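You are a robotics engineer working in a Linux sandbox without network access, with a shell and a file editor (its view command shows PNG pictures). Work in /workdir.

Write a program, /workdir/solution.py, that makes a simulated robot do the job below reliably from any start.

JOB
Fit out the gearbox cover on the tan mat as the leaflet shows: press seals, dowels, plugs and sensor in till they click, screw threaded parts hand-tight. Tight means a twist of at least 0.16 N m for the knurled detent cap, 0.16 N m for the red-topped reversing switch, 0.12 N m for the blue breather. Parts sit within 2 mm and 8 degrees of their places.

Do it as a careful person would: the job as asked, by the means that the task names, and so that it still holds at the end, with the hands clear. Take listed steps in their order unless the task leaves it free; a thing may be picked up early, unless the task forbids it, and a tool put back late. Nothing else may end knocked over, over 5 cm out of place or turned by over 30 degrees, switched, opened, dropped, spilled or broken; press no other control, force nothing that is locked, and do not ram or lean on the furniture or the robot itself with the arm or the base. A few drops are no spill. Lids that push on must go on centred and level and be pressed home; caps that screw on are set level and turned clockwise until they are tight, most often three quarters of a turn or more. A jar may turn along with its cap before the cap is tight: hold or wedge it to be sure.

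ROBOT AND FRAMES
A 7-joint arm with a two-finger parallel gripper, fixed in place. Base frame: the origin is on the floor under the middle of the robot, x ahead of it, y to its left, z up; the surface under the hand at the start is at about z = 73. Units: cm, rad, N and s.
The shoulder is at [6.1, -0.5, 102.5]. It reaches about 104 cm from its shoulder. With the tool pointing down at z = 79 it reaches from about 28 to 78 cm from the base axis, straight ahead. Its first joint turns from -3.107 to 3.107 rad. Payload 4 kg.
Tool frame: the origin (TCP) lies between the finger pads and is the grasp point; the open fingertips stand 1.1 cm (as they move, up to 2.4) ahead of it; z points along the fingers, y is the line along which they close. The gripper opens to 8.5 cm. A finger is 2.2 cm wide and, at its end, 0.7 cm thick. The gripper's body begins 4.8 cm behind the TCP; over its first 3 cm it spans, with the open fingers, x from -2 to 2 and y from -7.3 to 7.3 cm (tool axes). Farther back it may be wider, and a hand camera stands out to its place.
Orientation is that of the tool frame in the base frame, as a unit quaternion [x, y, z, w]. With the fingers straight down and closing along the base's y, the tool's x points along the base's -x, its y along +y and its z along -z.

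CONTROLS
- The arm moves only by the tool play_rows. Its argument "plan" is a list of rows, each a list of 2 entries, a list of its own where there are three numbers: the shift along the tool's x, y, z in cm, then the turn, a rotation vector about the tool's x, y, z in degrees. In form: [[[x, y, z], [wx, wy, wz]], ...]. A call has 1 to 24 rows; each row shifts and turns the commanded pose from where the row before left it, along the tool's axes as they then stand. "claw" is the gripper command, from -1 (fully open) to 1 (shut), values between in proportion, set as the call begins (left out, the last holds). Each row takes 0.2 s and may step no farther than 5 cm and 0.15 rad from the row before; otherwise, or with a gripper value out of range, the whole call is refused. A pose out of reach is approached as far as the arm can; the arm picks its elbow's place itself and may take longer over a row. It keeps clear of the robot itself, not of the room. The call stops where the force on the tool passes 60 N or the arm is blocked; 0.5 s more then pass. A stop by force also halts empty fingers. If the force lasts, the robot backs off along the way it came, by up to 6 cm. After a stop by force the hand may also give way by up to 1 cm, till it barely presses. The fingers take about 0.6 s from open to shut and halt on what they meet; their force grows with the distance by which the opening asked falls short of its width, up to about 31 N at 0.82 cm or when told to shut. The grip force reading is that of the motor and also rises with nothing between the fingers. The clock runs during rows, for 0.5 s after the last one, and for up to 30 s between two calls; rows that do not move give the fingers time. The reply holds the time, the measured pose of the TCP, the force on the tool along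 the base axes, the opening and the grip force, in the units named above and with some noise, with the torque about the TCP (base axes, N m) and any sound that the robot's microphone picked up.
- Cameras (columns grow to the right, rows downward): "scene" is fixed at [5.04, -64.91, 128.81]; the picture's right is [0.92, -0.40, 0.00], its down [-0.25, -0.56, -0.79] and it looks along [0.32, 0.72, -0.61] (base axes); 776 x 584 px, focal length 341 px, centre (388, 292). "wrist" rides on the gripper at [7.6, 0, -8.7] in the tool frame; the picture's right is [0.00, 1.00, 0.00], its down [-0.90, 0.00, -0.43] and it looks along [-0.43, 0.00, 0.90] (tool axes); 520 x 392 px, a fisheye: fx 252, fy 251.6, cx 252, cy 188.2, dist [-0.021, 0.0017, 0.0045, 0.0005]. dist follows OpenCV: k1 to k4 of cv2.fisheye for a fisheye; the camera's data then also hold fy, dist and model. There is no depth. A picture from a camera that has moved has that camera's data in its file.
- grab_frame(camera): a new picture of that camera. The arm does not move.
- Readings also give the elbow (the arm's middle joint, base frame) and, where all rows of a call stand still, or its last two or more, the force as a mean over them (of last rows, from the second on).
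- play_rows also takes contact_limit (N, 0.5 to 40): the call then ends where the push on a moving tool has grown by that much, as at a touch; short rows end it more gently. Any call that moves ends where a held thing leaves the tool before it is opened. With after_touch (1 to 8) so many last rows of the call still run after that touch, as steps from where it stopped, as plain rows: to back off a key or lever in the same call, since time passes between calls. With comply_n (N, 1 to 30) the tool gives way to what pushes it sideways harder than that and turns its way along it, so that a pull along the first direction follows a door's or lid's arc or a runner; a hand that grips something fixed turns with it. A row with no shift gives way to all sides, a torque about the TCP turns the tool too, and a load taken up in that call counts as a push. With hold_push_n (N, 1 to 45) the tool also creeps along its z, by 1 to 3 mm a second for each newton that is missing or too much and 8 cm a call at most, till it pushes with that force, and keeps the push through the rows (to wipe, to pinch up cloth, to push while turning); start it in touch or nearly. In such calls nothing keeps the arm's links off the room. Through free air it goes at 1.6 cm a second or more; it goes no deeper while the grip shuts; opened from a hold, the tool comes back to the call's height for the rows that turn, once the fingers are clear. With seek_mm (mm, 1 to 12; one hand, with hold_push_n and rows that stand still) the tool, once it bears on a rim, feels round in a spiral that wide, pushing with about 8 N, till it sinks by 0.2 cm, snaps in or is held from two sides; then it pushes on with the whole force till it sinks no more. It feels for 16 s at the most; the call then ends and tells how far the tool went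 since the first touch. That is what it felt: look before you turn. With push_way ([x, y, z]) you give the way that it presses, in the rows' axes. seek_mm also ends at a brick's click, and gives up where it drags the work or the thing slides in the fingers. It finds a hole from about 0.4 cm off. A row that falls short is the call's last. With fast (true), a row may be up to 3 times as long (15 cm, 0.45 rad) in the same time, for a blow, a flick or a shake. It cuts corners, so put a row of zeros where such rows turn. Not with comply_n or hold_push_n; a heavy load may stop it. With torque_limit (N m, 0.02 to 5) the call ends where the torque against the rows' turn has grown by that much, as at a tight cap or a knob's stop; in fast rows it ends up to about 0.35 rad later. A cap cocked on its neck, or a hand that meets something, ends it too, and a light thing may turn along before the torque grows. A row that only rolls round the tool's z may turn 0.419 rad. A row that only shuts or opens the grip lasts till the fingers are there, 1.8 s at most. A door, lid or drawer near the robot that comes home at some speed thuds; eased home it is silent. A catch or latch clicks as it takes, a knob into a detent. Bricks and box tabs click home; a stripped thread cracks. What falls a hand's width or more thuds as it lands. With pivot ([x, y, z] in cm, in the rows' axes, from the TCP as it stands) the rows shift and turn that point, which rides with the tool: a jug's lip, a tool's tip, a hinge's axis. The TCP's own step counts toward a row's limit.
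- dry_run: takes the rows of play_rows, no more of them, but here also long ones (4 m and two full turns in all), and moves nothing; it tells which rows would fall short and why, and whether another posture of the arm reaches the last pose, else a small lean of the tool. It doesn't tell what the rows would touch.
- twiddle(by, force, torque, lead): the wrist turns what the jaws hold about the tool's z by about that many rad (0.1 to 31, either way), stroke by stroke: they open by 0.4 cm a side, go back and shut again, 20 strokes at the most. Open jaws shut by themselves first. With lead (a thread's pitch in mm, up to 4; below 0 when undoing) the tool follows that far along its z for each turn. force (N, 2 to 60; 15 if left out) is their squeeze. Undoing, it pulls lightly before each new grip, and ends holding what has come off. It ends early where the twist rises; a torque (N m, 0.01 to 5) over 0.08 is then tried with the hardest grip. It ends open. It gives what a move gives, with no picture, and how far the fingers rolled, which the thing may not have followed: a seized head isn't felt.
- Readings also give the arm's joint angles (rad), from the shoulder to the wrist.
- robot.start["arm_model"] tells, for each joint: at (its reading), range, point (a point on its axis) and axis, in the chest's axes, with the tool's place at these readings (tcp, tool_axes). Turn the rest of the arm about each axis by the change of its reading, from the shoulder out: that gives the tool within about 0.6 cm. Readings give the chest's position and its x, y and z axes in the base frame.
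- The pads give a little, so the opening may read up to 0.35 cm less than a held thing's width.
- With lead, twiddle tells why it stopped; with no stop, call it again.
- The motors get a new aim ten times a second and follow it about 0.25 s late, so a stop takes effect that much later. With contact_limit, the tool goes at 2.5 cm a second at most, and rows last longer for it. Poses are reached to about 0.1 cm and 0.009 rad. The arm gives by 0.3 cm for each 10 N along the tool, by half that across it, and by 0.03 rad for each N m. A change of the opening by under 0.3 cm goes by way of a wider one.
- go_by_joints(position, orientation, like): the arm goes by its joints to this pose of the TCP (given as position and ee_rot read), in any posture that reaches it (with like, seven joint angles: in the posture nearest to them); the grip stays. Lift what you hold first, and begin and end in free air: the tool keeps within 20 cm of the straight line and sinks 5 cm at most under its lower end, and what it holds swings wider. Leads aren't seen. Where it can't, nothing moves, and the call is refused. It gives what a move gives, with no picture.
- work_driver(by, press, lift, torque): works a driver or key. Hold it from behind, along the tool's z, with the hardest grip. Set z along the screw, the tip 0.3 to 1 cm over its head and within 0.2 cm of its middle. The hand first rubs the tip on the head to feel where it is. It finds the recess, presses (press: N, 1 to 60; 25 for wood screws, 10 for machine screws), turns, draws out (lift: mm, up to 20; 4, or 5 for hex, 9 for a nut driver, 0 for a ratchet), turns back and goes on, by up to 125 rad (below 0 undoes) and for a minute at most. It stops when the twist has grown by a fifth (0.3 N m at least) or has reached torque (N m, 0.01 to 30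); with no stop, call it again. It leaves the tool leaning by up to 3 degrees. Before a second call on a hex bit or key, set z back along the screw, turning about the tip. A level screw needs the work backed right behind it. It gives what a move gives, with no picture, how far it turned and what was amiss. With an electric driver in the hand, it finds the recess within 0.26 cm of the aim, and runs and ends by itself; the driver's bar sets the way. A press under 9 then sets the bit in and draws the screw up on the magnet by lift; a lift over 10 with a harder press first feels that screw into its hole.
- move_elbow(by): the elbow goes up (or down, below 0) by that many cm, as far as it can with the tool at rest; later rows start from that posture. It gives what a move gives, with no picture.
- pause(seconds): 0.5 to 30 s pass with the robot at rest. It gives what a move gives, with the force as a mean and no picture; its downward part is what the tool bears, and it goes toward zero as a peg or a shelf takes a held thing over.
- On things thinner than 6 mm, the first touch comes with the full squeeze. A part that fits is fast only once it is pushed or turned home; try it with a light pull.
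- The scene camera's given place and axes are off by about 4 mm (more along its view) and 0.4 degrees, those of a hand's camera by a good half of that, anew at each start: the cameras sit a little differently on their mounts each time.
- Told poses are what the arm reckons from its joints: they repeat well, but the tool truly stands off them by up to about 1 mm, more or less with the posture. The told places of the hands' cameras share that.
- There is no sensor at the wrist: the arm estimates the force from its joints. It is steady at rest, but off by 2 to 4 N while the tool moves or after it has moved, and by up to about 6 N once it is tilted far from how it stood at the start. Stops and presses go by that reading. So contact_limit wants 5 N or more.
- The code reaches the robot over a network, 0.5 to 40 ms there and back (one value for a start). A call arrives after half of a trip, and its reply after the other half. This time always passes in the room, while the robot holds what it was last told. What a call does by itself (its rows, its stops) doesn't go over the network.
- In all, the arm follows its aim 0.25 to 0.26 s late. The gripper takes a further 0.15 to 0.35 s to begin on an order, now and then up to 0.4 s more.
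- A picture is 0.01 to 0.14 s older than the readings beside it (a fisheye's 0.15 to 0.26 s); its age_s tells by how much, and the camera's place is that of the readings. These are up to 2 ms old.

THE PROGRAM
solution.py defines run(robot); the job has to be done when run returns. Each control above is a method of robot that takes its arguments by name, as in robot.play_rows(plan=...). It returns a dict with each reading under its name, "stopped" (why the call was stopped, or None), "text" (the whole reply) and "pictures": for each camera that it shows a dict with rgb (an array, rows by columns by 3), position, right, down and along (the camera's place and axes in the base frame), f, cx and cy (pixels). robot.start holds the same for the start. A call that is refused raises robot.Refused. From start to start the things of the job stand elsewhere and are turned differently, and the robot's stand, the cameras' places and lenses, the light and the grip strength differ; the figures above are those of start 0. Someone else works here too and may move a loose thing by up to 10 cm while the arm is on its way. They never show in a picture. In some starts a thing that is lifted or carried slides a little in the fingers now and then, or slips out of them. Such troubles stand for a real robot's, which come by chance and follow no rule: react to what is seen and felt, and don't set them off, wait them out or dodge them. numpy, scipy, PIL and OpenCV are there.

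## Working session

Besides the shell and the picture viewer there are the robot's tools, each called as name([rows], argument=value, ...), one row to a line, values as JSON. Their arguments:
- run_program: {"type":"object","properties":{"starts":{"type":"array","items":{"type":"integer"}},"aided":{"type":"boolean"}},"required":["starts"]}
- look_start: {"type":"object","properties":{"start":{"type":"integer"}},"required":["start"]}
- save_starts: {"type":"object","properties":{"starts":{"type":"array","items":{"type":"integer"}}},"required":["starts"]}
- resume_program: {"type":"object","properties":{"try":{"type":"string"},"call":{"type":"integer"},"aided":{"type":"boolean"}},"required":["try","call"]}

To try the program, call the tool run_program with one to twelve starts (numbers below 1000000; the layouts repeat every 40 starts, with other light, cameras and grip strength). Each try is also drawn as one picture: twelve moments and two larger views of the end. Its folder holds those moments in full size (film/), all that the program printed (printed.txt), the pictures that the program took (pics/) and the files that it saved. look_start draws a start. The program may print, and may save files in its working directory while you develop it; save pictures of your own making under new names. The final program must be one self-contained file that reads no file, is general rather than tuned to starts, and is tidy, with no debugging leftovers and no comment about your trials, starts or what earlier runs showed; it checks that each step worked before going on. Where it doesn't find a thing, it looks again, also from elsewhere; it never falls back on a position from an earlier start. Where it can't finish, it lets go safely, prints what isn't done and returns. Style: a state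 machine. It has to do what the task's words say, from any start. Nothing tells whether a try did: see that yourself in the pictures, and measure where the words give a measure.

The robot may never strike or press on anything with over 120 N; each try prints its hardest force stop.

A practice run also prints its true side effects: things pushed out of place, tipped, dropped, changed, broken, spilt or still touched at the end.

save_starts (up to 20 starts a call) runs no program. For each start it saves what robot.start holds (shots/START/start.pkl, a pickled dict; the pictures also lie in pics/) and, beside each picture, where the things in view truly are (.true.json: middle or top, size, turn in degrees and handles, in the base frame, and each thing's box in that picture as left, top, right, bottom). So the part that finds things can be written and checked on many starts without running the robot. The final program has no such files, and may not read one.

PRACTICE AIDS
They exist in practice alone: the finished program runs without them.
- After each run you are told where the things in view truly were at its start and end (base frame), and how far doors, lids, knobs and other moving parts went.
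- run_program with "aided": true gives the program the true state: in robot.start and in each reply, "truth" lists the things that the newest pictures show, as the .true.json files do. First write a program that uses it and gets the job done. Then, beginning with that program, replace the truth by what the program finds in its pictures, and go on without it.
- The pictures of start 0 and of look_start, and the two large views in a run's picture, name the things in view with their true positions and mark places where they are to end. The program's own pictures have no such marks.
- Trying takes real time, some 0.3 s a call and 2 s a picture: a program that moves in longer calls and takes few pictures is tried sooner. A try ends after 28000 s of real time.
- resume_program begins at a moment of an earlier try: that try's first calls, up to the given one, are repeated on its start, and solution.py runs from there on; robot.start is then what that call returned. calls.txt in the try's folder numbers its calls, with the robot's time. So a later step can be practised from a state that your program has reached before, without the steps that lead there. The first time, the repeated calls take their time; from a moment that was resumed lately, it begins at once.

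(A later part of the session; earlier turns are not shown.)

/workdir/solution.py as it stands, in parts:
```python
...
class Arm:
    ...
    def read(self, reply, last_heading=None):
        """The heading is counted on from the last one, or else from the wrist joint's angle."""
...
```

```bash
cd /workdir; tail -n +301 src/50_job.py
```

```text
            return self.grasp
        self.let_go()
        return self.search

    def grasp(self):
        """Shuts the jaws and checks the width, which also shows a part held by its corners or on its head.

        A seal that feels hard at its bore has its bearing inside it, and is taken higher up.
        """
        arm, part, grip, kind = self.arm, self.part, self.grip, self.part.kind
        arm.sounds.clear()
        self.fast = self.failed = False
        self.close_on(kind, grip.width)
        for _ in range(4):
            if kind in SOFT and self.off_bore(part) < 2 and arm.squeeze > HARD_SQUEEZE:
                arm.wait(3, opening=grip.opening)
                arm.go(shifted(arm.pose, 0.35 * UP))
                self.close_on(kind, grip.width)
        if kind.flats and abs(arm.opening - grip.width) > WIDTH_PLAY:
            grip = self.grip = grip._replace(part=part, width=part.girth(arm.axes[:, 1]), final=False)
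        self.held = Held(grip.part, arm.pose, grip.width)
        self.held.centre()
        if self.holding() and (kind in SOFT or not part.standing or abs(arm.opening - grip.width) <= WIDTH_PLAY):
            self.held.width = grip.width if kind in SOFT else arm.opening
            return self.lift
        by_stub = kind is PLUG and abs(arm.opening - np.ptp(PLUG.stack[0].outline)) < 0.2
        self.let_go(grip.opening - grip.width)
        if not by_stub:
            return self.search
        self.confirm(part.flipped())
        return self.choose

    def lift(self):
        """Lifts the part and tells whether it can go to its bore as it is held."""
        arm, station = self.arm, self.station
        if self.off_bore(self.part) < 2:
            self.target = self.grip.pose
            return self.take_out
        arm.go(shifted(arm.pose, 1.0 * UP), within_reach(shifted(arm.pose, 3.0 * UP)), step=1.0)
        if not self.holding():
            return self.lost
        station.shunned.pop()
        self.target = placing(station, self.held, self.step, SPARE_SPAN / 2) if self.grip.final else None
        return self.carry if self.target else self.set_down

    def set_down(self):
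        """Puts the part on a free spot, standing if it can, to take it again with a better grip."""
        pose = resting_place(self.station, self.held, self.part.foot)
        self.travel(within_reach(shifted(pose, 2.5 * UP)))
        if not self.holding():
            return self.lost
        part = self.held.at(pose)
        upright = abs(part.axes[2, 2]) > 0.98
        if self.arm.go(shifted(pose, (0.6 if upright else 0.3) * UP), step=0.5, contact_limit=8) and upright:
            self.feel_down(pose, 0.0 if self.held.kind in SOFT else 0.15, 5, step=0.1)
        self.let_go(1.2)
        axes = turn_z(azimuth(part.axes[:, 0])) if upright else part.axes
        self.part = resting(part.kind, at_height(part.middle, TABLE), axes)
        self.station.loose.append(self.part)
        if self.failed or not self.grip.part.standing:
            return self.inspect
        self.trusted.append(self.part)
        return self.choose

    def lost(self):
        """Makes sure that the part has left the hand."""
        self.arm.wait(5)
        if self.holding() and self.tries <= MAX_TRIES:
            self.tries, self.failed = self.tries + 1, True
            self.move(within_reach(shifted(self.arm.pose, 3 * UP)), step=0.4, contact_limit=15)
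            return self.set_down
        self.held = None
        self.move(within_reach(shifted(self.arm.pose, 3 * UP)))
        return self.press if self.arm.heard("snap") else self.search

    def carry(self):
        """Takes the part to just above its bore."""
        step, self.offers, self.released = self.step, 0, (self.target, self.held)
        self.travel(within_reach(shifted(self.target, (step.entry - step.set + 2.5) * UP)), rest=1)
        return self.set_in if self.holding() else self.lost

    def set_in(self):
        """Lowers the part into its bore, feeling for the bore if it lands on the rim."""
        arm, step, target = self.arm, self.step, self.target
        above = shifted(target, (step.entry - step.set + 0.35) * UP)
        if arm.go(above, step=0.5, contact_limit=8):
            arm.settle(above)
        if not self.holding():
            return self.lost
        if step.kind in SOFT:
            return self.work_on
        self.feel_down(target, 0.3 if step.finish == "screw" else 0.0, TOUCH, step=0.15)
        if not self.entered():
            arm.wait(2, hold_push_n=9, seek_mm=6, push_way=(-UP @ arm.axes).tolist())
        if not self.entered():
            return self.take_out
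        if step.finish == "screw":
            return self.start_thread
        self.released = arm.pose, self.held
        self.let_go(0.7)
        return self.press

    def work_on(self):
        """Rests a seal on its bearing, lets it come nearly round and works it down in small circles."""
        arm, target = self.arm, self.target
        arm.go(shifted(target, 0.45 * UP))
        arm.wait(2, opening=self.held.width - 0.6)
        circling = [shifted(target, 0.18 * flat(k * np.pi / 4) + 0.45 * max(1 - k / 8, 0) * UP) for k in range(17)]
        arm.go(*circling, target, step=0.14)
        self.let_go(0.7)
        return self.press

    def entered(self):
        step = self.step
        deep_enough = BORES[step.bore].rim - 0.35 if step.finish == "slip" else step.set + 0.25
        return self.arm.heard("snap") or self.foot_height() < deep_enough

    def press(self):
        """Presses the part home with the fingertips and checks its height by touch."""
        arm, step = self.arm, self.step
        height = max([step.seat + step.kind.length] + [part.post[3] for part in self.station.at_bore(step.bore)])
        top = at_height(bore_centre(self.station.cover, step.bore), height)
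        opening = step.kind.width - 1.6 if step.kind.width > 2 else 0.0
        pose = working_pose(self.station, top, opening, step.bore)
        above = shifted(pose, (step.set - step.seat + 0.8) * UP)
        near = np.linalg.norm(arm.point - above.point) < 6
        (self.move if near else self.travel)(within_reach(shifted(above, 1.5 * UP)), opening=opening)
        if arm.go(above, step=0.5, contact_limit=8):
            arm.settle(above, 0.1)
        for force in PRESSES if step.finish == "click" else (TOUCH,):
            self.feel_down(pose, 0.35 + 0.035 * force, force, step=0.12)
            excess = arm.point[2] - pose.point[2]
            arm.go(shifted(pose, (max(excess, 0) + 0.3) * UP))
            clicked = step.finish != "click" or arm.heard("snap") or (self.fast and abs(excess) < 0.25)
            proud = excess > step.entry - step.seat - 0.15 and not (step.kind in SOFT and force == PRESSES[0])
            if clicked or proud or excess < -0.25:
                break
        self.move(within_reach(backed(above, 3)))
        if clicked and (abs(excess) < 0.25 or step.finish == "click"):
            return self.done
        if excess < -0.25 or (step.kind in SOFT and self.offers > 1):
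            return self.search
        return self.recentre if step.kind in SOFT else self.retake

    def recentre(self):
        """Brings a seal that sits askew on its bearing to the middle, by two light pinches across each other."""
        arm, step, heading = self.arm, self.step, None
        self.offers += 1
        wide = step.kind.width + 2.4
        tips = bore_centre(self.station.cover, step.bore) + (0.25 + fingertip(step.kind.width) - fingertip(wide)) * UP
        for _ in range(2):
            pose = working_pose(self.station, tips, wide, step.bore, heading)
            self.travel(within_reach(backed(pose, 3)), wide)
            if arm.go(pose, step=0.4, contact_limit=8):
                arm.settle(pose)
            arm.wait(4, opening=step.kind.width - 0.5)
            arm.wait(3, opening=wide)
            self.let_go()
            heading = pose.heading
        return self.press

    def start_thread(self):
        """Turns the part a little under a light push; a light pull tells whether its thread has caught."""
        arm = self.arm
        arm.play([[[0.0, 0.0, 0.0], [0.0, 0.0, 10.0]]] * 7, hold_push_n=6)
        height = arm.point[2]
        arm.back_off(1.6, 0.15, contact_limit=12)
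        if arm.point[2] < height + 0.3:
            return self.screw
        self.offers += 1
        return self.set_in if self.offers < 3 else self.take_out

    def screw(self):
        """Turns the part in till the twist is reached."""
        arm = self.arm
        for _ in range(3):
            arm.read(self.robot.twiddle(by=24.0, lead=THREAD_LEAD, torque=self.step.twist))
            if arm.stopped:
                break
        self.released = self.target._replace(point=arm.point), self.held
        tight = "torque asked" in (arm.stopped or "")
        self.let_go(1.2)
        return self.press if tight else self.retake

    def retake(self):
        """Grips a part that does not sit right where the hand left it, and unscrews it if need be."""
        arm, (pose, held) = self.arm, self.released
        self.travel(within_reach(backed(pose, 3)), held.width + 1.0)
        arm.go(pose, step=0.4, contact_limit=8)
        for _ in range(2 if self.step.finish == "screw" else 0):
            arm.read(self.robot.twiddle(by=-24.0, lead=-THREAD_LEAD))
            if arm.stopped:
                break
        self.close_on(held.kind, held.width)
        self.held = held
        return self.take_out

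    def take_out(self):
        """Lifts a part that did not go in, to take it anew from the mat."""
        arm, height = self.arm, self.arm.point[2]
        rise = max(self.step.entry + 2.5 - self.foot_height(), 2.0)
        arm.go(within_reach(shifted(arm.pose, rise * UP)), step=0.4, contact_limit=15)
        if not self.holding():
            return self.lost
        self.failed = True
        return self.set_down if arm.point[2] > height + 0.8 else self.stuck

    def stuck(self):
        """A part that has caught in its bore is driven home from there."""
        self.tries += 3
        self.fast = self.step.kind not in SOFT
        if self.step.finish == "screw" and self.tries <= MAX_TRIES:
            return self.screw
        self.released = self.arm.pose, self.held
        self.let_go()
        return self.press if self.tries <= MAX_TRIES else self.give_up("it is stuck in its bore")

    def done(self):
        step, cover = self.todo.pop(0), self.station.cover
        foot = at_height(bore_centre(cover, step.bore), step.seat)
        self.station.fitted.append(Part(step.kind, foot, turn_z(cover.angle + np.pi)))
        return self.next_step

    # ------------------------------------------------------------ ending

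    def give_up(self, why):
        self.undone.append((self.todo.pop(0), why))
        return self.next_step

    def recover(self, fault):
        """Takes the step up again after a refused call or another fault, and ends if they keep coming."""
        print(f"Fault: {fault}")
        self.faults += 1
        if self.faults > MAX_FAULTS + 2:
            return self.report
        if self.faults > MAX_FAULTS or not (self.step and self.todo):
            return self.finish
        return self.set_down if self.held else self.choose

    def finish(self):
        """Lowers what the hand still holds till it rests, and takes the hand clear."""
        arm = self.arm
        if self.held:
            self.feel_down(arm.pose, self.held.at(arm.pose).floor - TABLE, TOUCH, step=0.5)
            self.let_go()
        arm.go(within_reach(shifted(arm.pose, max(CLEAR_HEIGHT - arm.point[2], 0) * UP)))
        return self.report

    def report(self):
        left = "the work was broken off" if self.step else "the cover was not found"
        for step, why in self.undone + [(step, left) for step in self.todo]:
            print(f"Not done: {step.kind.name} ({step.bore}): {why}.")
        if not self.undone and not self.todo:
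            print("All parts are fitted.")


def run(robot):
    Job(robot).run()
```

```bash
cd /workdir; cat src/30_vision.py src/35_search.py
```

```text
# ---------------------------------------------------------------- seeing parts

# Each surface's colour against the mat's, as three clouds. A cloud is its share, then the
# mean and the spread of lightness, redness and blueness.
COLOURS = {
    "mat": ((0.62, 0.10, 0.00, 0.00, 0.05, 0.02, 0.02),
            (0.35, 0.10, 0.00, 0.00, 0.05, 0.02, 0.02),
            (0.03, -0.13, 0.00, 0.00, 0.10, 0.02, 0.02)),
    "bench": ((0.66, 0.30, -0.02, 0.22, 0.06, 0.02, 0.02),
              (0.19, 0.15, -0.01, 0.08, 0.05, 0.02, 0.03),
              (0.15, 0.22, -0.01, 0.14, 0.06, 0.02, 0.03)),
    "other mat": ((0.60, -0.07, -0.30, 0.06, 0.06, 0.02, 0.02),
                  (0.32, -0.07, -0.27, 0.06, 0.08, 0.04, 0.02),
                  (0.08, -0.25, -0.28, 0.05, 0.12, 0.03, 0.02)),
    "beyond": ((0.44, -0.14, -0.01, 0.25, 0.14, 0.02, 0.03),
               (0.29, -0.07, -0.29, 0.06, 0.06, 0.02, 0.02),
               (0.27, -0.68, -0.01, 0.12, 0.36, 0.02, 0.07)),
    "fixture": ((0.49, 0.44, -0.03, 0.22, 0.22, 0.02, 0.03),
                (0.39, -0.16, -0.01, 0.07, 0.25, 0.02, 0.12),
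                (0.12, -0.14, -0.08, -0.39, 0.19, 0.03, 0.10)),
    "steel": ((0.59, -0.03, -0.01, 0.12, 0.20, 0.02, 0.07),
              (0.23, 0.50, -0.03, 0.19, 0.23, 0.03, 0.04),
              (0.18, -0.36, 0.13, 0.13, 0.20, 0.11, 0.04)),
    "mirror": ((0.74, -0.12, 0.00, 0.00, 0.13, 0.02, 0.04),
               (0.18, 0.03, -0.01, 0.11, 0.14, 0.02, 0.05),
               (0.08, 0.37, -0.03, 0.18, 0.17, 0.04, 0.04)),
    "stem": ((0.45, 0.00, 0.00, 0.04, 0.11, 0.02, 0.06),
             (0.30, 0.23, -0.02, 0.19, 0.24, 0.02, 0.04),
             (0.25, -0.30, 0.00, 0.11, 0.15, 0.02, 0.07)),
    "cage": ((0.63, -0.19, -0.02, 0.13, 0.34, 0.02, 0.08),
             (0.26, -0.14, -0.04, -0.10, 0.32, 0.02, 0.08),
             (0.11, 0.49, -0.08, 0.01, 0.14, 0.04, 0.13)),
    "black": ((0.63, -0.50, -0.01, 0.01, 0.33, 0.02, 0.05),
              (0.25, -0.41, -0.01, 0.16, 0.21, 0.02, 0.03),
              (0.12, -1.12, -0.02, 0.08, 0.18, 0.03, 0.04)),
    "grey": ((0.50, 0.50, -0.02, 0.23, 0.13, 0.02, 0.02),
             (0.29, 0.04, -0.01, 0.18, 0.25, 0.02, 0.03),
             (0.21, -0.23, 0.00, 0.11, 0.34, 0.02, 0.05)),
    "brown": ((0.64, -0.21, 0.28, 0.06, 0.16, 0.03, 0.02),
              (0.19, -0.19, 0.09, 0.03, 0.18, 0.07, 0.04),
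              (0.17, -0.79, 0.22, -0.01, 0.17, 0.06, 0.03)),
    "green": ((0.37, -0.33, -0.20, -0.07, 0.34, 0.10, 0.06),
              (0.37, -0.56, -0.49, -0.22, 0.26, 0.07, 0.04),
              (0.26, -0.54, -0.66, -0.32, 0.21, 0.06, 0.04)),
    "knurl": ((0.68, -0.37, 0.02, -0.28, 0.10, 0.02, 0.07),
              (0.27, -0.14, 0.01, -0.07, 0.11, 0.02, 0.06),
              (0.05, 0.00, -0.05, -0.18, 0.12, 0.03, 0.06)),
    "brass": ((0.70, -0.12, -0.05, -0.22, 0.21, 0.03, 0.06),
              (0.17, 0.42, -0.15, -0.13, 0.13, 0.04, 0.08),
              (0.12, 0.52, -0.07, 0.19, 0.09, 0.03, 0.07)),
    "blue": ((0.45, -0.08, 0.07, 0.78, 0.10, 0.02, 0.07),
             (0.42, -0.14, 0.07, 0.48, 0.29, 0.02, 0.12),
             (0.13, -0.07, 0.02, 0.14, 0.19, 0.02, 0.09)),
    "red": ((0.41, -0.02, 0.25, 0.11, 0.30, 0.15, 0.05),
            (0.39, -0.11, 0.67, 0.09, 0.11, 0.08, 0.03),
            (0.20, -0.47, 0.56, 0.05, 0.14, 0.12, 0.03)),
    "yellow": ((0.45, 0.14, -0.11, -0.34, 0.10, 0.04, 0.10),
               (0.30, -0.19, -0.03, -0.17, 0.22, 0.03, 0.11),
               (0.26, -0.26, -0.09, -0.46, 0.17, 0.03, 0.09)),
    "cup": ((0.57, 0.01, -0.11, -0.45, 0.15, 0.02, 0.06),
            (0.22, 0.15, -0.09, -0.26, 0.10, 0.05, 0.06),
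            (0.21, -0.50, -0.10, -0.58, 0.17, 0.03, 0.09)),
}
LYING_LOOKS = {"knurl": "brass"}
TELLING = ("brown", "green", "blue", "red")
LIKE_COVER = ("steel", "stem", "mirror")
SHINY = LIKE_COVER + ("cage", "brass")
EDGE_WEIGHT = 20.0
ANY_COLOUR = 2.5
DOUBT = 1.0
CHANGE = 1.0
GLARE = np.float32([0.6, np.inf, np.inf])
SAME_COLOUR = np.float32([0.1, 0.03, 0.04])


def window(image, corner, size):
    """A piece of an image, zero beyond its border."""
    piece = np.zeros((*size[::-1], *image.shape[2:]), np.float32)
    (left, top), (right, bottom) = np.clip([corner, corner + size], 0, image.shape[1::-1])
    piece[top - corner[1]:bottom - corner[1], left - corner[0]:right - corner[0]] = image[top:bottom, left:right]
    return piece


def paint(canvas, view, part, corner=0, scale=1):
    """Draws a part, far prisms first, each face with a value of its own; gives the values' looks."""
    def fill(points, look):
        looks.append(look)
        pixels = ((view.project(points) - corner + 0.5) * scale - 0.5) * 16
        cv2.fillConvexPoly(canvas, cv2.convexHull(pixels.round().astype(np.int32)), len(looks) - 1, shift=4)

    looks = ["hole"]
    level = (view.eye - part.foot) @ part.axes[:, 2]
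    for prism in sorted(part.kind.stack, key=lambda p: -abs((p.low + p.high) / 2 - level)):
        wall = LYING_LOOKS.get(prism.wall, prism.wall) if abs(part.axes[2, 2]) < 0.7 else prism.wall
        fill(np.vstack([part.place(prism.outline, z) for z in (prism.low, prism.high)]), wall)
        if not prism.low < level < prism.high:
            z, marks = (prism.high, prism.above) if level > prism.low else (prism.low, prism.below)
            if prism.face != prism.wall:
                fill(part.place(prism.outline, z), prism.face)
            for radius, look in marks:
                fill(part.place(radius * CIRCLE, z), look)
    return looks


def silhouette(view, parts):
    """The pixels that the parts cover, and those next to them."""
    canvas = np.zeros(view.grey.shape, np.uint8)
    for part in parts:
        paint(canvas, view, part)
    return cv2.dilate(canvas, np.ones((5, 5), np.uint8)) > 0


def edges(layers, soften):
    """The layers' edges as vectors at twice their angle, so that the sign of a step doesn't count."""
    slopes = [cv2.Sobel(layer, -1, 1, 0, scale=0.125) + 1j * cv2.Sobel(layer, -1, 0, 1, scale=0.125)
              for layer in layers]
    doubled = sum(slope * slope for slope in slopes)
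    doubled = doubled / (np.sqrt(abs(doubled)) + 1e-6) / (np.sqrt(abs(doubled)) * soften + 1)
    return np.dstack([doubled.real, doubled.imag]).astype(np.float32)


class Scene:
    """A view in colours relative to the mat's, with the odds of each look at each pixel.

    The cover and the rack are left out, unless there is an earlier view from the same place to
    compare with; so are foreign things, and fitted parts but for those that it shows too.
    """

    def __init__(self, view, station, earlier=None, shown=()):
        self.view, self.known = view, {}
        rows, columns = view.grey.shape
        pixels = np.stack(np.meshgrid(np.arange(columns), np.arange(rows)), -1)
        table = view.on_level(pixels, TABLE)
        local = station.cover.to_local(table)
        covered = silhouette(view, station.bosses + list(shown))
        for solid in station.fixtures:
            covered |= solid.hides(view.eye, table, 0.2)
        left_out = station.foreign + [part for part in station.fitted if part not in shown]
        free = (view.free > 0) & ~silhouette(view, left_out)
        self.uncovered = free & ~covered
        self.usable = free & ~station.leaflet.hides(view.eye, table, 0.3)
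        self.open = self.uncovered & self.usable
        on_mat = self.uncovered & inside(local, *MAT, 0.5)
        self.colours = self.relative(on_mat)
        grounds = {"mat": inside(local, *MAT, -0.3), "other mat": inside(local, *OTHER_MAT, -0.4),
                   "bench": inside(local, *BENCH, -0.4) & ~inside(local, *MAT, 0.3) & ~inside(local, *OTHER_MAT, 0.5),
                   "beyond": ~inside(local, *BENCH, 0.4)}
        grounds = {"fixture": covered, **{name: where & ~covered for name, where in grounds.items()}}
        self.ground = np.max([np.where(where, self.likelihood(name), 0) for name, where in grounds.items()], 0)
        light, red, blue = np.moveaxis(self.colours, 2, 0)
        self.edges = edges([light, 2 * red, 2 * blue], 5.0)
        self.changed = self.compared = np.zeros((rows, columns), bool)
        if earlier:
            pixels = earlier.project(view.on_level(pixels, CASTING[2] + 0.4))
            bare = covered & self.usable & earlier.sees(pixels)
            self.compare(sample(Scene(earlier, station).colours, pixels), bare)
        self.dazzled = (on_mat | self.compared) & (view.rgb.min(2) > 240)
        self.ground = np.maximum(self.ground, ANY_COLOUR)
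        self.edges *= self.open[..., None]
        self.explain([])

    def compare(self, before, bare):
        """Takes the colours that these pixels had before as their ground."""
        near = np.ones((3, 3), np.uint8)
        off = np.maximum(cv2.erode(before, near) - self.colours, self.colours - cv2.dilate(before, near))
        off = np.square(np.maximum(off, 0) / SAME_COLOUR).sum(-1)
        self.ground = np.where(bare, -np.log(SAME_COLOUR.prod() * (1 + off / 7) ** 5), self.ground)
        self.edges[bare & (cv2.dilate(off, near) < 3)] = 0
        self.open, self.compared = self.open | bare, bare
        self.changed = bare & (cv2.morphologyEx(off, cv2.MORPH_CLOSE, np.ones((5, 5), np.uint8)) > 8)

    def relative(self, on_mat):
        """Lightness, redness and blueness against the mat nearby."""
        rgb = cv2.GaussianBlur(np.float32(self.view.rgb), (0, 0), 0.6) + 1
        hue = np.log(rgb[..., [0, 2]] / rgb[..., [1]])
        tan = on_mat & self.open if (on_mat & self.open).any() else self.view.free > 0
        weight = np.float32(on_mat & (np.linalg.norm(hue - np.median(hue[tan], 0), axis=2) < 0.11))
        mat = ((cv2.GaussianBlur(rgb * weight[..., None], (0, 0), 14) + 1e-3 * np.median(rgb[tan], 0))
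               / (cv2.GaussianBlur(weight, (0, 0), 14) + 1e-3)[..., None])
        red, green, blue = np.moveaxis(rgb / mat, 2, 0)
        light = (red + green + blue) / 3
        return np.stack([np.log(light + 0.1), (red - green + (blue - green) / 3) / (light + 0.2),
                         (blue - green) / (light + 0.2)], -1)

    def likelihood(self, name):
        total, colours = 0, np.minimum(self.colours, GLARE)
        for cloud in np.float32(COLOURS[name]):
            off = np.square((colours - cloud[1:4]) / cloud[4:]).sum(-1)
            total = total + cloud[0] / cloud[4:].prod() * (1 + off / 7) ** -5
        return np.log(total + 1e-2)

    def odds(self, look):
        """Log odds of a look against the ground; before a fixture only a telling colour counts."""
        if look not in self.known:
            odds = np.clip(self.likelihood(look) - self.ground, -3, 3) - DOUBT
            odds = np.where(self.compared & (look in LIKE_COVER), np.maximum(odds, -DOUBT), odds)
            odds = np.where(self.dazzled & (look in SHINY), np.maximum(odds, 0), odds)
            odds = np.where(self.changed, np.maximum(odds, CHANGE), odds)
            self.known[look] = np.float16(np.where(self.open, odds, np.maximum(odds, 0) * (look in TELLING)))
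        return self.known[look]

    def explain(self, parts):
        """Keeps the pixels of these parts out of further matches."""
        self.unexplained = np.float32(self.usable & ~silhouette(self.view, parts))

    def oddities(self, kinds):
        """The unexplained pixels that look like one of these kinds."""
        looks = set().union(*(kind.looks for kind in kinds)) - {"hole"}
        return np.float32(np.any([self.odds(look) > 1 for look in looks], 0)) * self.unexplained

    def shows(self, point, steepness=0.6):
        ray, (column, row) = point - self.view.eye, self.view.project(point)
        return -ray[2] > steepness * np.linalg.norm(ray) and -20 < column < 540 and -20 < row < 330

    def shows_well(self, part):
        clear = sample(self.unexplained * self.open, self.view.project(part.corners)).mean()
        return self.shows(part.middle, 0.7) and clear > 0.7 and np.linalg.norm(part.middle - self.view.eye) < 36

    def match(self, part, shifts, by_colour=True):
        """For the part at each of the shifts: how well it fits, and the pixels that it would show."""
        view = self.view
        pixels = view.project(part.corners)
        corner = np.floor(pixels.min(0)).astype(int) - 2
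        size = np.ceil(pixels.max(0)).astype(int) + 3 - corner
        canvas = np.zeros(3 * size[::-1], np.uint8)
        looks = paint(canvas, view, part, corner, 3)
        layers = {value: cv2.resize(np.float32(canvas == value), tuple(size), interpolation=cv2.INTER_AREA)
                  for value in np.flatnonzero(np.bincount(canvas.ravel()))}
        moves = view.project(part.middle + shifts) - view.project(part.middle)
        low = np.floor(moves.min(0)).astype(int) - 2
        span = np.ceil(moves.max(0)).astype(int) + 2 - low

        unexplained = window(self.unexplained, corner + low, size + span)

        def correlate(image, layer):
            piece = (window(image, corner + low, size + span).T * unexplained.T).T
            return cv2.matchTemplate(piece, layer, cv2.TM_CCORR)

        fit = EDGE_WEIGHT * correlate(self.edges, edges(layers.values(), 0.0))
        fit += sum(correlate(self.odds(looks[value]), layer) for value, layer in layers.items()
                   if by_colour and looks[value] != "hole")
        shown = correlate(self.open, 1 - layers[0])
        return sample(np.dstack([fit, shown]), moves - low, cv2.INTER_CUBIC).T


def find_leaflet(scenes, cover):
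    """The front middle and turn of the leaflet's white stand, in the cover's frame."""
    front, side = np.arange(-20.0, 21, 2), np.arange(0.5, 16, 1.0)
    half = np.full(len(side), LEAFLET_HALF)
    edge = np.vstack([np.c_[0 * front, front], np.c_[side, half], np.c_[side, -half]])
    inward = np.repeat([[0.5, 0], [0, -0.5], [0, 0.5]], [len(front), len(side), len(side)], 0)
    places = box_points((8, 17), (-12, 12), (TABLE, TABLE), 0.25)[::2]
    best = (0.0, None)
    for angle in np.radians(np.arange(-7, 7.5, 1.0)):
        total = 0
        for scene in scenes:
            whiteness = np.where(scene.uncovered, np.clip(scene.colours[..., 2] / 0.15, 0, 1), np.nan)
            sides = [np.c_[edge + way * inward, 0 * edge[:, 0]] @ turn_z(angle).T for way in (1, -1)]
            inner, outer = (sample(whiteness, scene.view.project(cover.to_base(places[:, None] + s))) for s in sides)
            total = total + np.nansum(inner - outer, 1)
        best = max(best, (total.max(), (*places[total.argmax(), :2], angle)), key=lambda option: option[0])
    return best[1] if best[0] > 15 else None


def resting(kind, point, axes):
    """A part with these axes that rests on the level of the point, its middle above it."""
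    part = Part(kind, np.zeros(3), axes)
    return part.moved(point - at_height(part.middle, part.floor))


def pointing(azimuth, slope, roll):
    return Rotation.from_euler("ZYZ", [azimuth, np.pi / 2 - slope, roll]).as_matrix()


def stances(kind, upright):
    """The axes with which a part can rest on the mat: standing, or else lying and on its head."""
    if upright:
        return [turn_z(a) for a in np.radians(np.arange(0, {SENSOR: 360, SWITCH: 60}.get(kind, 1), 30))]
    rolls = (-np.pi / 2, np.pi / 2, np.pi) if kind is SENSOR else (np.pi / 6,)
    turns = np.radians(np.arange(0, 180 if kind.reversible else 360, 22.5))
    lying = [pointing(turn, slope, roll) for turn in turns for slope in kind.rests for roll in rolls]
    topsy = not kind.reversible and kind not in (PLUNGER, SENSOR)
    return lying + [axes @ np.diag([1, -1, -1]) for axes in stances(kind, True) if topsy]


def attitudes(kind):
    """Axes in all directions, for a part that has fallen onto something."""
    rolls = np.arange(6) * np.pi / 3 if kind is SENSOR else [0.0]
    slopes = np.radians(np.arange(0 if kind.reversible else -90, 91, 22.5))
    return [pointing(turn, slope, roll) for slope in slopes for roll in rolls
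            for turn in np.linspace(0, 2 * np.pi, int(14 * np.cos(slope)) + 1, endpoint=False)]


def best_shift(scenes, part, shifts):
    fit, shown = sum(scene.match(part, shifts) for scene in scenes)
    best = fit.argmax()
    return part.moved(shifts[best], float(fit[best]), float(shown[best]))


def refine(scenes, part, reach=0.6):
    """Fits a part's place closely, and its turn about the vertical where that shows."""
    part = best_shift(scenes, part, level_grid(reach, 0.1))
    if part.kind.flats or abs(part.axes[2, 2]) < 0.95:
        for step in np.radians([16, 8, 4, 2]):
            turned = [part.turned(angle, part.middle) for angle in (-step, 0, step)]
            part = max((best_shift(scenes, p, level_grid(0.4, 0.05)) for p in turned), key=lambda p: p.score)
    return best_shift(scenes, part, level_grid(0.16, 0.02))


def best_stance(scenes, kind, place, upright, reach):
    """The best match of a kind round a place, or None where no picture shows it."""
    near = [scene for scene in scenes if scene.shows(place)]
    shifts = level_grid(reach, 0.16)
    tries = [best_shift(near, resting(kind, place, axes), shifts) for axes in stances(kind, upright) if near]
    return max(tries, key=lambda part: part.score, default=None)


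def edge_fit(scenes, part):
    return sum(scene.match(part, np.zeros((1, 3)), by_colour=False)[0, 0] for scene in scenes)


def right_way(scenes, part):
    """The part or the same turned over, where its ends differ in edges that only close pictures show."""
    slope = abs(part.axes[2, 2])
    if not part.kind.turnover or (len(part.kind.stack) > 1 and slope < 0.8):
        return part
    ends = sorted((part, refine(scenes, part.flipped(), 0.3)), key=lambda end: -end.axes[2, 2])
    close = [scene for scene in scenes if np.linalg.norm(scene.view.eye - part.middle) < 25]
    up, down = (edge_fit(close, end) for end in ends)
    end = ends[int(down > up * part.kind.turnover ** slope)]
    return end.moved(0.0, max(end.score, part.score), end.shown)


def identify(scenes, part):
    """Tells whether a part stands, lies or is on its head, and fits it closely."""
    def merit(fit):
        return (fit.score + 3 * edge_fit(near, fit)) * (1.05 if fit.standing else 1)

    kind, place = part.kind, at_height(part.middle, part.floor)
    near = [scene for scene in scenes if scene.shows(place)]
    if not near:
        return part
    tries = [best_shift(near, resting(kind, place, axes), level_grid(1.6, 0.16))
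             for axes in stances(kind, True) + stances(kind, False)]
    by_slope = {round(fit.axes[2, 2], 2): fit for fit in sorted(tries, key=lambda fit: fit.score)}
    return right_way(near, max((refine(near, fit) for fit in by_slope.values()), key=merit))


def convincing(part, strictness=1.0):
    if part is None:
        return False
    if part.on_mat:
        return part.score > max(100, 0.6 * part.shown)
    return part.score > strictness * max(500, min(0.8 * part.shown, 1200 + 0.3 * part.shown))


def still_there(part):
    return part.score > -0.5 * part.shown


def seems_to_lie(scene, part):
    """Whether a part that is taken to stand fits a close picture clearly better in another stance."""
    other = part.standing and best_stance([scene], part.kind, at_height(part.middle, TABLE), False, 1.6)
    return bool(other) and other.score - part.score > 0.15 * max(part.shown, other.shown)


def tumbled(scenes, kind, middle):
    """The best match of a kind near a point, at any height and in any attitude.

    A shifted drawing keeps its size, so that each height is drawn anew.
    """
    def around(middle, axes):
        return Part(kind, middle - axes[:, 2] * kind.length / 2, axes)

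    def best(parts):
        return max((best_shift(near, part, level_grid(0.5, 0.1)) for part in parts), key=lambda fit: fit.score)

    near = [scene for scene in scenes if scene.shows(middle)]
    if len(near) < 2:
        return None
    sight = sum(scene.view.eye - middle for scene in near)
    cube = box_points(*[(-1.5, 1.5)] * 3, 0.3)
    fits = sorted((best_shift(near, around(middle, axes), cube) for axes in attitudes(kind)),
                  key=lambda fit: fit.score)[-3:]
    for step, rise in ((0.2, 0.8), (0.2, 0.4), (0.1, 0.2), (0.05, 0.1)):
        spins = Rotation.from_rotvec(step * np.vstack([np.zeros(3), np.eye(3), -np.eye(3)])).as_matrix()
        fits = [best(fit.moved(count * rise * sight / sight[2]) for count in range(-2, 3)) for fit in fits]
        fits = [best(around(fit.middle, spin @ fit.axes) for spin in spins) for fit in fits]
    fit = max(fits, key=lambda fit: fit.score)
    if fit.floor < TABLE + 0.4:
        fit = refine(near, resting(kind, at_height(fit.middle, TABLE), fit.axes))
    return right_way(near, fit)


def odd_points(scenes, station, kind):
    """The points on and round the cover at which most pictures show something like a kind."""
    points = station.cover.to_base(box_points((-13, 14), (-26, 20), (TABLE + 0.7, 80), 0.5))
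    points = points[station.fixtures[1].gap(points) > 0.3]
    oddness = sum(sample(cv2.GaussianBlur(scene.oddities([kind]), (0, 0), 6), scene.view.project(points))
                  for scene in scenes)
    for _ in range(3):
        point = points[oddness.argmax()]
        if oddness.max() > 0.5:
            yield point
        oddness[np.linalg.norm((points - point)[:, :2], axis=1) < 3] = 0


def find_fallen(scenes, station, kind, expected=(), strictness=1.0):
    """Finds one part of a kind: on the mat, or where it has fallen onto or against something.

    Less is asked of a fit that agrees with what was expected.
    """
    found = find_parts(scenes, station, [kind])
    for scene in scenes:
        scene.explain(station.loose)
    found = found or [identify(scenes, part) for part in expected]
    points = [part.middle for part in found] + list(odd_points(scenes, station, kind))
    again = [right_way(scenes, refine(scenes, part)) for part in expected]
    options = found + [tumbled(scenes, kind, point) for point in points]
    options = [part for part in options if convincing(part, strictness)]
    options += [part for part in again if part.score > 0.3 * part.shown]
    return max(filter(station.can_hold, options), default=None,
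               key=lambda part: part.score * (1.15 if part in found else 1.1 if part in again else 1))


def bench_map(scenes, station, masks):
    """A grid of points over the bench, and how far the pictures' masks cover each of them."""
    x, y = np.meshgrid(np.arange(*BENCH[0], 0.25), np.arange(*BENCH[1], 0.25))
    points = station.cover.to_base(np.stack([x, y, 0 * x + TABLE + 1], -1))
    covered = np.zeros(x.shape, np.float32)
    for scene, mask in zip(scenes, masks):
        rays = points - scene.view.eye
        steep = -rays[..., 2] > 0.6 * np.linalg.norm(rays, axis=-1)
        seen = sample(mask, scene.view.project(points)) * steep
        covered = np.maximum(covered, cv2.GaussianBlur(np.float32(seen), (0, 0), 2))
    return points, covered


def odd_places(scenes, station, kinds):
    """Places on the bench where something unexplained shows."""
    points, oddness = bench_map(scenes, station, [scene.oddities(kinds) for scene in scenes])
    places = []
    while oddness.max() > 0.45 and len(places) < 60:
        row, column = np.unravel_index(oddness.argmax(), oddness.shape)
        places.append(at_height(points[row, column], TABLE))
        cv2.circle(oddness, (int(column), int(row)), 11, 0, -1)
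    return places


def find_foreign(scenes, station):
    """What stands on the other mat and is none of the parts, as round posts."""
    for scene in scenes:
        scene.explain(station.loose)
    masks = [scene.unexplained * scene.open * (scene.ground < ANY_COLOUR + 1) for scene in scenes]
    points, oddness = bench_map(scenes, station, masks)
    count, blobs = cv2.connectedComponents(np.uint8((oddness > 0.6) & (station.unknown.gap(points) < -0.5)))
    circles = (cv2.minEnclosingCircle(np.float32(points[blobs == blob][:, :2])) for blob in range(1, count))
    return [Part(Kind("foreign thing", [drum(radius, 0, 3.0, "steel", "steel")]), at_height(middle, TABLE))
            for middle, radius in circles if radius > 0.6]


def find_parts(scenes, station, wanted):
    """Finds the wanted kinds, the clearest first, in what the known parts leave unexplained."""
    wanted, found = list(wanted), []

    def propose(kind, place, upright):
        part = best_stance(scenes, kind, place, upright, 2.9)
        if convincing(part) and station.can_hold(part):
            pool.append((part, place, upright, len(found)))

    for upright in (True, False):
        for scene in scenes:
            scene.explain(station.loose + found)
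        pool = []
        for place in odd_places(scenes, station, wanted) if wanted else []:
            for kind in dict.fromkeys(wanted):
                propose(kind, place, upright)
        while pool and wanted:
            pool.sort(key=lambda entry: entry[0].score - 0.5 * entry[0].shown)
            part, place, upright, age = pool.pop()
            if part.kind not in wanted:
                continue
            if all(np.linalg.norm(other.middle - part.middle) > 7 for other in found[age:]):
                part = identify(scenes, part)
                if not station.can_hold(part):
                    continue
                found.append(part)
                wanted.remove(part.kind)
                for scene in scenes:
                    scene.explain(station.loose + found)
            propose(part.kind, place, upright)
    return found
```

```bash
cd /workdir; cat src/40_plan.py; ./build.sh; awk 'length>120{print FILENAME": "FNR": "length}' solution.py; python3 - <<'E'
import ast,re,collections
s=open('/workdir/solution.py').read()
t=ast.parse(s)
names=collections.Counter(re.findall(r'[A-Za-z_][A-Za-z_0-9]*',s))
for n in ast.walk(t):
    if isinstance(n,(ast.FunctionDef,ast.ClassDef)) and names[n.name]<2: print('unused def',n.name)
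for n in t.body:
    if isinstance(n,ast.Assign):
        for x in ast.walk(n):
            if isinstance(x,ast.Name) and isinstance(x.ctx,ast.Store) and names[x.id]<2: print('unused const',x.id)
for n in ast.walk(t):
    if isinstance(n,ast.Attribute) and isinstance(n.ctx,ast.Store):
        loads=[m for m in ast.walk(t) if isinstance(m,ast.Attribute) and m.attr==n.attr and isinstance(m.ctx,ast.Load)]
        if not loads: print('unused attr',n.attr)
for f in ast.walk(t):
    if isinstance(f,ast.FunctionDef):
        st={x.id for x in ast.walk(f) if isinstance(x,ast.Name) and isinstance(x.ctx,ast.Store)}|{a.arg for a in f.args.args}
        ld={x.id for x in ast.walk(f) if isinstance(x,ast.Name) and isinstance(x.ctx,ast.Load)}
        u=st-ld-{'_','self'}
        if u: print(f.name,u)
E
```

```text
# ---------------------------------------------------------------- grips and placings

# Heights of the part's foot: where it meets its bore, where it stops when it is set in, and
# where it ends. The twist is asked of a threaded part, well above what counts as tight.
Step = namedtuple("Step", "kind bore entry set seat finish twist", defaults=[0.0])
STEPS = (
    Step(LARGE_BEARING, "large", 76.94, 76.2, 76.2, "slip"),
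    Step(SMALL_BEARING, "small", 76.94, 76.2, 76.2, "slip"),
    Step(LARGE_SEAL, "large", 77.7, 77.15, 76.94, "click"),
    Step(SMALL_SEAL, "small", 77.6, 77.1, 76.94, "click"),
    Step(PLUNGER, "detent", 78.54, 76.2, 76.2, "slip"),
    Step(SPRING, "detent", 80.0, 77.25, 77.25, "slip"),
    Step(CAP, "detent", 80.0, 78.3, 77.8, "screw", 0.22),
    Step(BREATHER, "vent", 78.23, 77.6, 77.1, "screw", 0.17),
    Step(SWITCH, "switch", 77.62, 77.2, 76.7, "screw", 0.22),
    Step(SENSOR, "sensor", 78.02, 76.7, 76.41, "click"),
    Step(DOWEL, "dowel 1", 77.33, 76.5, 76.2, "click"),
    Step(DOWEL, "dowel 2", 77.33, 76.5, 76.2, "click"),
    Step(PLUG, "port 1", 77.23, 76.7, 76.4, "click"),
    Step(PLUG, "port 2", 77.23, 76.7, 76.4, "click"),
    Step(PLUG, "port 3", 77.23, 76.7, 76.4, "click"),
)
SOFT = (LARGE_SEAL, SMALL_SEAL)
FLAT = SOFT + (LARGE_BEARING, SMALL_BEARING, PLUG)
STAND_OFF = 6.0
SWIVELS = np.radians(np.arange(-135, 136, 15))
SKEWS = np.radians([0, -10, 10, -20, 20])
UPRIGHT_TILTS = np.radians(np.r_[-12:18:3, 18:71:4])
LEANING_TILTS = np.radians(np.arange(-40, 61, 5))
TILT_RANGE = np.radians([-42, 68])
TIPPING_RANGE = np.radians([-55, 80])

# The width is what the jaws close on; the part is given as it will be once they have.
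# With a final grip it can go straight into its bore.
Grip = namedtuple("Grip", "cost pose opening width part final", defaults=[False])


def azimuth(way):
    return np.arctan2(way[1], way[0])


def backed(pose, distance):
    return shifted(pose, -distance * tool_axes(pose.heading, pose.tilt)[:, 2])


def headings_at(point, angle=None, spacing=2 * np.pi):
    """Headings that the wrist can take at a point: all, or those at a spacing from an angle."""
    bearing = bearing_of(point)
    if angle is None:
        return bearing + SWIVELS
    return bearing + wrap(angle - bearing + np.arange(0, 6.2, spacing))


def cramp(room):
    """What it costs to work with so little room."""
    return 12 * np.maximum(0.8 - room, 0) ** 2 + 0.15 * np.maximum(2.0 - room, 0)


def strain(pose):
    """What it costs to swivel the hand, and to tilt it out of the arm's plane."""
    swivel = pose.heading - bearing_of(pose.point)
    return 0.2 * abs(swivel) + 0.8 * abs(pose.tilt * np.sin(swivel))


def tips_at(point, width, heading, tilt, floor):
    """The pose with the fingertips round a point; leaning, their lower corner stays off the floor."""
    inset = 0.5 * np.clip(tilt / 0.35, -1, 1)
    dip = (1.1 - abs(inset)) * abs(np.sin(tilt))
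    point = at_height(point, max(point[2] + dip / 2, floor + 0.17 + dip))
    return Pose(point - tool_axes(heading, tilt) @ [-inset, 0, fingertip(width)], heading, tilt)


def lowest_point(pose, opening):
    """How low the hand reaches, with a margin."""
    middles, radii = hand_points(opening)
    return (in_base([pose], middles)[0, :, 2] - radii - np.where(radii, 0.5, 0.17)).min()


class Held:
    """A part in the tool's frame."""

    def __init__(self, part, pose, width):
        axes = tool_axes(pose.heading, pose.tilt)
        self.kind, self.part = part.kind, Part(part.kind, (part.foot - pose.point) @ axes, axes.T @ part.axes)
        axis = part.axes[:, 2]
        self.crosswise = abs(self.part.axes[1, 2]) < 0.3
        self.tilt, self.width = pose.tilt, width
        self.slope = np.arctan2(axis[2], axis @ flat(pose.heading))

    def centre(self):
        """The closing jaws have brought its axis between them."""
        self.part = self.part.moved([0, -self.part.middle[1], 0])

    def tilt_for(self, slope):
        """The tool's tilt that gives the part's axis this slope."""
        return TILT_RANGE.mean() + wrap(self.tilt + slope - self.slope - TILT_RANGE.mean())

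    def at(self, pose):
        axes = tool_axes(pose.heading, pose.tilt)
        return Part(self.kind, pose.point + axes @ self.part.foot, axes @ self.part.axes)

    def pose_for(self, foot, heading, tilt):
        return Pose(foot - tool_axes(heading, tilt) @ self.part.foot, heading, tilt)

    def nearest_tilt(self, slopes, limits):
        """The tilt within the limits that brings its axis nearest to one of the slopes, and the angle left."""
        tilts = [(np.clip(wanted, *limits), wanted) for wanted in map(self.tilt_for, slopes)]
        tilt, wanted = min(tilts, key=lambda pair: 10 * abs(pair[0] - pair[1]) + abs(pair[0]))
        return tilt, abs(wanted - tilt)

    def resting_tilt(self):
        """The tilt for setting it down, and a rank for what is left to do.

        Where the hand can't stand it up, a flat part is tipped to fall that way and a tall one is laid down.
        """
        kind = self.kind
        if not self.crosswise:
            return self.tilt, 2.5
        ends = (np.pi / 2, -np.pi / 2) if kind.reversible else (np.pi / 2,)
        tilt, left = self.nearest_tilt(ends, TILT_RANGE)
        if left > 0.3 and kind not in FLAT:
            tilt, left = self.nearest_tilt((kind.rests[0], np.pi - kind.rests[0]), TILT_RANGE)
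            return tilt, 1.8 + 2 * left
        if left > 0.5:
            tilt, left = self.nearest_tilt(ends, TIPPING_RANGE)
        falls_back = kind in SOFT and left > 1.15
        return tilt, 0.5 * (left > 0) + left + falls_back


def least_tilt(point):
    """The tilt that the tool needs to have its fingertips at a point."""
    poses = (tips_at(point, 1.0, bearing_of(point), tilt, TABLE) for tilt in np.radians(np.arange(0, 60)))
    return next((pose.tilt for pose in poses if reachable(pose)), np.pi / 3)


def needed_tilt(station, step):
    """The tilt that the tool needs to bring a part over its bore."""
    return least_tilt(at_height(bore_centre(station.cover, step.bore), step.entry + 0.6 + step.kind.hold))


def placing(station, held, step, stretch=0.0):
    """The best pose that sets the held part into its bore, or None if it needs a new grip."""
    tilt = held.tilt_for(np.pi / 2)
    if not held.crosswise or abs(tilt) > needed_tilt(station, step) + (0.04 if step.finish == "screw" else 0.15):
        return None
    foot = at_height(bore_centre(station.cover, step.bore), step.set)
    headings = headings_at(foot)
    if held.kind is SENSOR:
        ear = azimuth(held.at(Pose(foot, 0.0, tilt)).axes[:, 0])
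        headings = headings_at(foot, station.cover.angle + np.pi - ear)
    poses = [held.pose_for(foot, heading, tilt) for heading in headings]
    poses = [pose for pose in poses
             if reachable(pose, stretch) and reachable(shifted(pose, (step.entry - step.set) * UP), stretch)]
    if not poses:
        return None
    room = station.room(poses, held.width + 0.7, station.at_bore(step.bore))
    costs = cramp(room) + [strain(pose) for pose in poses]
    return poses[costs.argmin()] if room[costs.argmin()] > 0.1 else None


def holds(part):
    """The ways to take a part, as (point for the fingertips, width, heading, skew, risk).

    Jaws that are skew to the part's flats or length turn it as they close.
    """
    kind, axis = part.kind, part.axes[:, 2]
    head, turn = part.foot + axis * kind.head, azimuth(part.axes[:, 0])
    if axis[2] > 0.97:
        heights = [kind.hold] if part.standing else [kind.hold, max(kind.hold, kind.length - 0.5)]
        ways = [(part.foot + height * axis, kind.width, turn, kind.flats, risk) for risk, height in enumerate(heights)]
    elif axis[2] < -0.97:
        ways = [(head - 0.4 * UP, kind.width, turn, kind.flats, 0)]
    else:
        width = part.girth(flat(azimuth(axis) + np.pi / 2))
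        ways = [(head - depth * UP, width, azimuth(axis), np.pi, risk) for depth, risk in ((1.0, 0), (0.4, 3))]
    if abs(axis[2]) < 0.5:
        ways += [(part.middle + share * kind.width * UP, kind.length, azimuth(axis) + np.pi / 2, np.pi, risk)
                 for share, risk in ((-0.3, 0), (0.1, 2))]
    for point, width, angle, spacing, risk in ways:
        for skew in SKEWS if spacing else [0.0]:
            for heading in headings_at(point, angle + skew, spacing) if spacing else headings_at(point):
                yield point, width, heading, skew, risk


def shunning(station, pose):
    """What a pose costs for being like those that have failed."""
    return 3 * sum(np.linalg.norm(pose.point - other.point) < 2 and abs(pose.heading - other.heading) < 0.3
                   and abs(pose.tilt - other.tilt) < 0.3 for other in station.shunned)


def best_grip(station, part, step, tight=False):
    """The grip that has room and brings the part nearest to its bore, or None.

    In a tight spot the fingers may take it higher up, and brush what stands round it.
    """
    options, least = [], -0.25 * tight
    tilts = np.r_[needed_tilt(station, step), UPRIGHT_TILTS] if part.standing else LEANING_TILTS
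    for point, width, heading, skew, risk in holds(part):
        taken = part.turned(skew, point)
        for pose in (tips_at(point, width, heading, tilt, part.floor) for tilt in tilts):
            if reachable(pose) and reachable(backed(pose, STAND_OFF)):
                tilt, rank = Held(taken, pose, width).resting_tilt()
                cost = (2.5 * rank + abs(pose.tilt) + abs(tilt) + 0.5 * (tilt < -0.5) + 3 * abs(skew) + risk
                        + strain(pose) + shunning(station, pose))
                grip = Grip(cost, pose, width + 2.2 * abs(skew), width, taken, part.standing)
                options.append(grip)
                options += [grip._replace(cost=cost + 1.5, pose=shifted(pose, aside * flat(heading)), final=False)
                            for aside in (-0.75, 0.75)]
    if tight:
        options += [grip._replace(cost=grip.cost + 2, pose=shifted(grip.pose, 0.55 * UP), final=False)
                    for grip in options]
    best = None
    for grip in sorted(options, key=lambda grip: grip.cost):
        if best and grip.cost > best.cost:
            break
        if station.room([grip.pose], grip.width, [part])[0] <= least:
            continue
        way = [backed(grip.pose, distance) for distance in (0, 2, 4, STAND_OFF)] + [shifted(grip.pose, 2 * UP)]
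        shut = station.room(way, grip.width, [part]).min()
        final = grip.final and shut > 0 and bool(placing(station, Held(grip.part, grip.pose, grip.width), step))
        for play, risk in ((1.5, 0.0), (0.7, 0.4)):
            room = min(shut, station.room(way, grip.opening + play, [part]).min())
            cost = grip.cost + (not final) + risk + cramp(room)
            if room > least and not (best and cost > best.cost):
                best = grip._replace(cost=cost, opening=grip.opening + play, final=final)
    return best


def resting_place(station, held, near):
    """The pose that sets the held part down on a free spot of the mat within easy reach."""
    tilt, rank = held.resting_tilt()
    xs, ys = (MAT[0][0] + 4, 9), (MAT[1][0] + 4, MAT[1][1] - 3)
    spots = station.cover.to_base(box_points(xs, ys, (TABLE, TABLE), 1.5)[::2])
    free = np.min([station.gap(spots + height * UP) for height in (0.5, 4)], 0)
    out = np.linalg.norm((spots - SHOULDER)[:, :2], axis=1)
    costs = (0.02 * np.linalg.norm(spots - near, axis=1) + 0.25 * np.maximum(6.5 + min(2 * rank, 2) - free, 0)
             + 0.2 * np.maximum(out - (52 if rank else 66), 0) + 0.2 * np.maximum((44 if rank else 36) - out, 0))
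    best = (np.inf, None)
    for cost, spot in sorted(zip(costs, spots), key=lambda option: option[0])[:150]:
        if cost > best[0]:
            break
        poses = []
        for heading in headings_at(spot)[::2]:
            part = held.at(Pose(np.zeros(3), heading, tilt))
            poses.append(Pose(spot - at_height(part.middle, part.floor), heading, tilt))
        poses = [shifted(pose, max(TABLE - lowest_point(pose, held.width), 0) * UP) for pose in poses]
        for pose in (pose for pose in poses if reachable(pose) and reachable(backed(pose, STAND_OFF))):
            room = station.room([pose, backed(pose, 3)], held.width + 1.2).min()
            total = cost + cramp(room) + strain(pose)
            best = min(best, (total, pose), key=lambda option: option[0])
    return best[1]


def best_sweep(station, part):
    """Where the shut fingers come down beside a part and the shift that pushes it into the open, or None."""
    outline, options = part.corners + 0.3 * UP, []
    tight = min(station.gap(outline, [part], 10).min(), 0.2) - 0.3
    for way in ring(16):
        for length in (3, 6, 10):
            gaps = station.gap(outline + np.arange(1, length + 0.5)[:, None, None] * way, [part], 10).min(1)
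            end = part.middle + way * length
            if gaps.min() > tight and inside(station.cover.to_local(end), *BENCH, 4):
                nearer = np.linalg.norm(part.middle - SHOULDER) - np.linalg.norm(end - SHOULDER)
                options.append((min(gaps[-1], 5) + 0.2 * nearer - 0.15 * length, way, length))
    for _, way, length in sorted(options, key=lambda option: -option[0]):
        behind = ((part.middle - part.corners) @ way).max() + 1.5
        start = at_height(part.middle - behind * way, max(part.floor, part.middle[2] - 0.8))
        poses = [tips_at(start + aside * np.cross(UP, way), 0.0, heading, tilt, start[2])
                 for aside in (0.0, -0.6, 0.6) for heading in headings_at(start)
                 for tilt in np.radians([0, 20, 40, 60])]
        paths = [[shifted(pose, 2.5 * UP)] + [shifted(pose, way * at) for at in np.linspace(0, length + 0.6, 5)]
                 for pose in poses if not shunning(station, pose)]
        paths = [path for path in paths if all(map(reachable, path))]
        if paths:
            room = np.min([station.room(poses, 0.0, [part]) for poses in zip(*paths)], 0)
            best = np.argmin(cramp(room) + [0.5 * path[1].tilt + strain(path[1]) for path in paths])
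            if room[best] > 0:
                return paths[best][1], way * (length + 0.6)
    return None


def working_pose(station, point, opening, bore, across=None):
    """The steepest pose with room that has the fingertips at a point over a bore, if asked across a heading."""
    tilt = least_tilt(point)
    poses = [Pose(point - tool_axes(heading, tilt)[:, 2] * fingertip(opening), heading, tilt)
             for heading in headings_at(point)]
    poses = [pose for pose in poses if reachable(pose)] or [poses[len(poses) // 2]]
    costs = cramp(station.room(poses, opening, station.at_bore(bore))) + [strain(pose) for pose in poses]
    if across is not None:
        costs += [2 * abs(np.cos(pose.heading - across)) for pose in poses]
    return poses[costs.argmin()]
2047 solution.py
```

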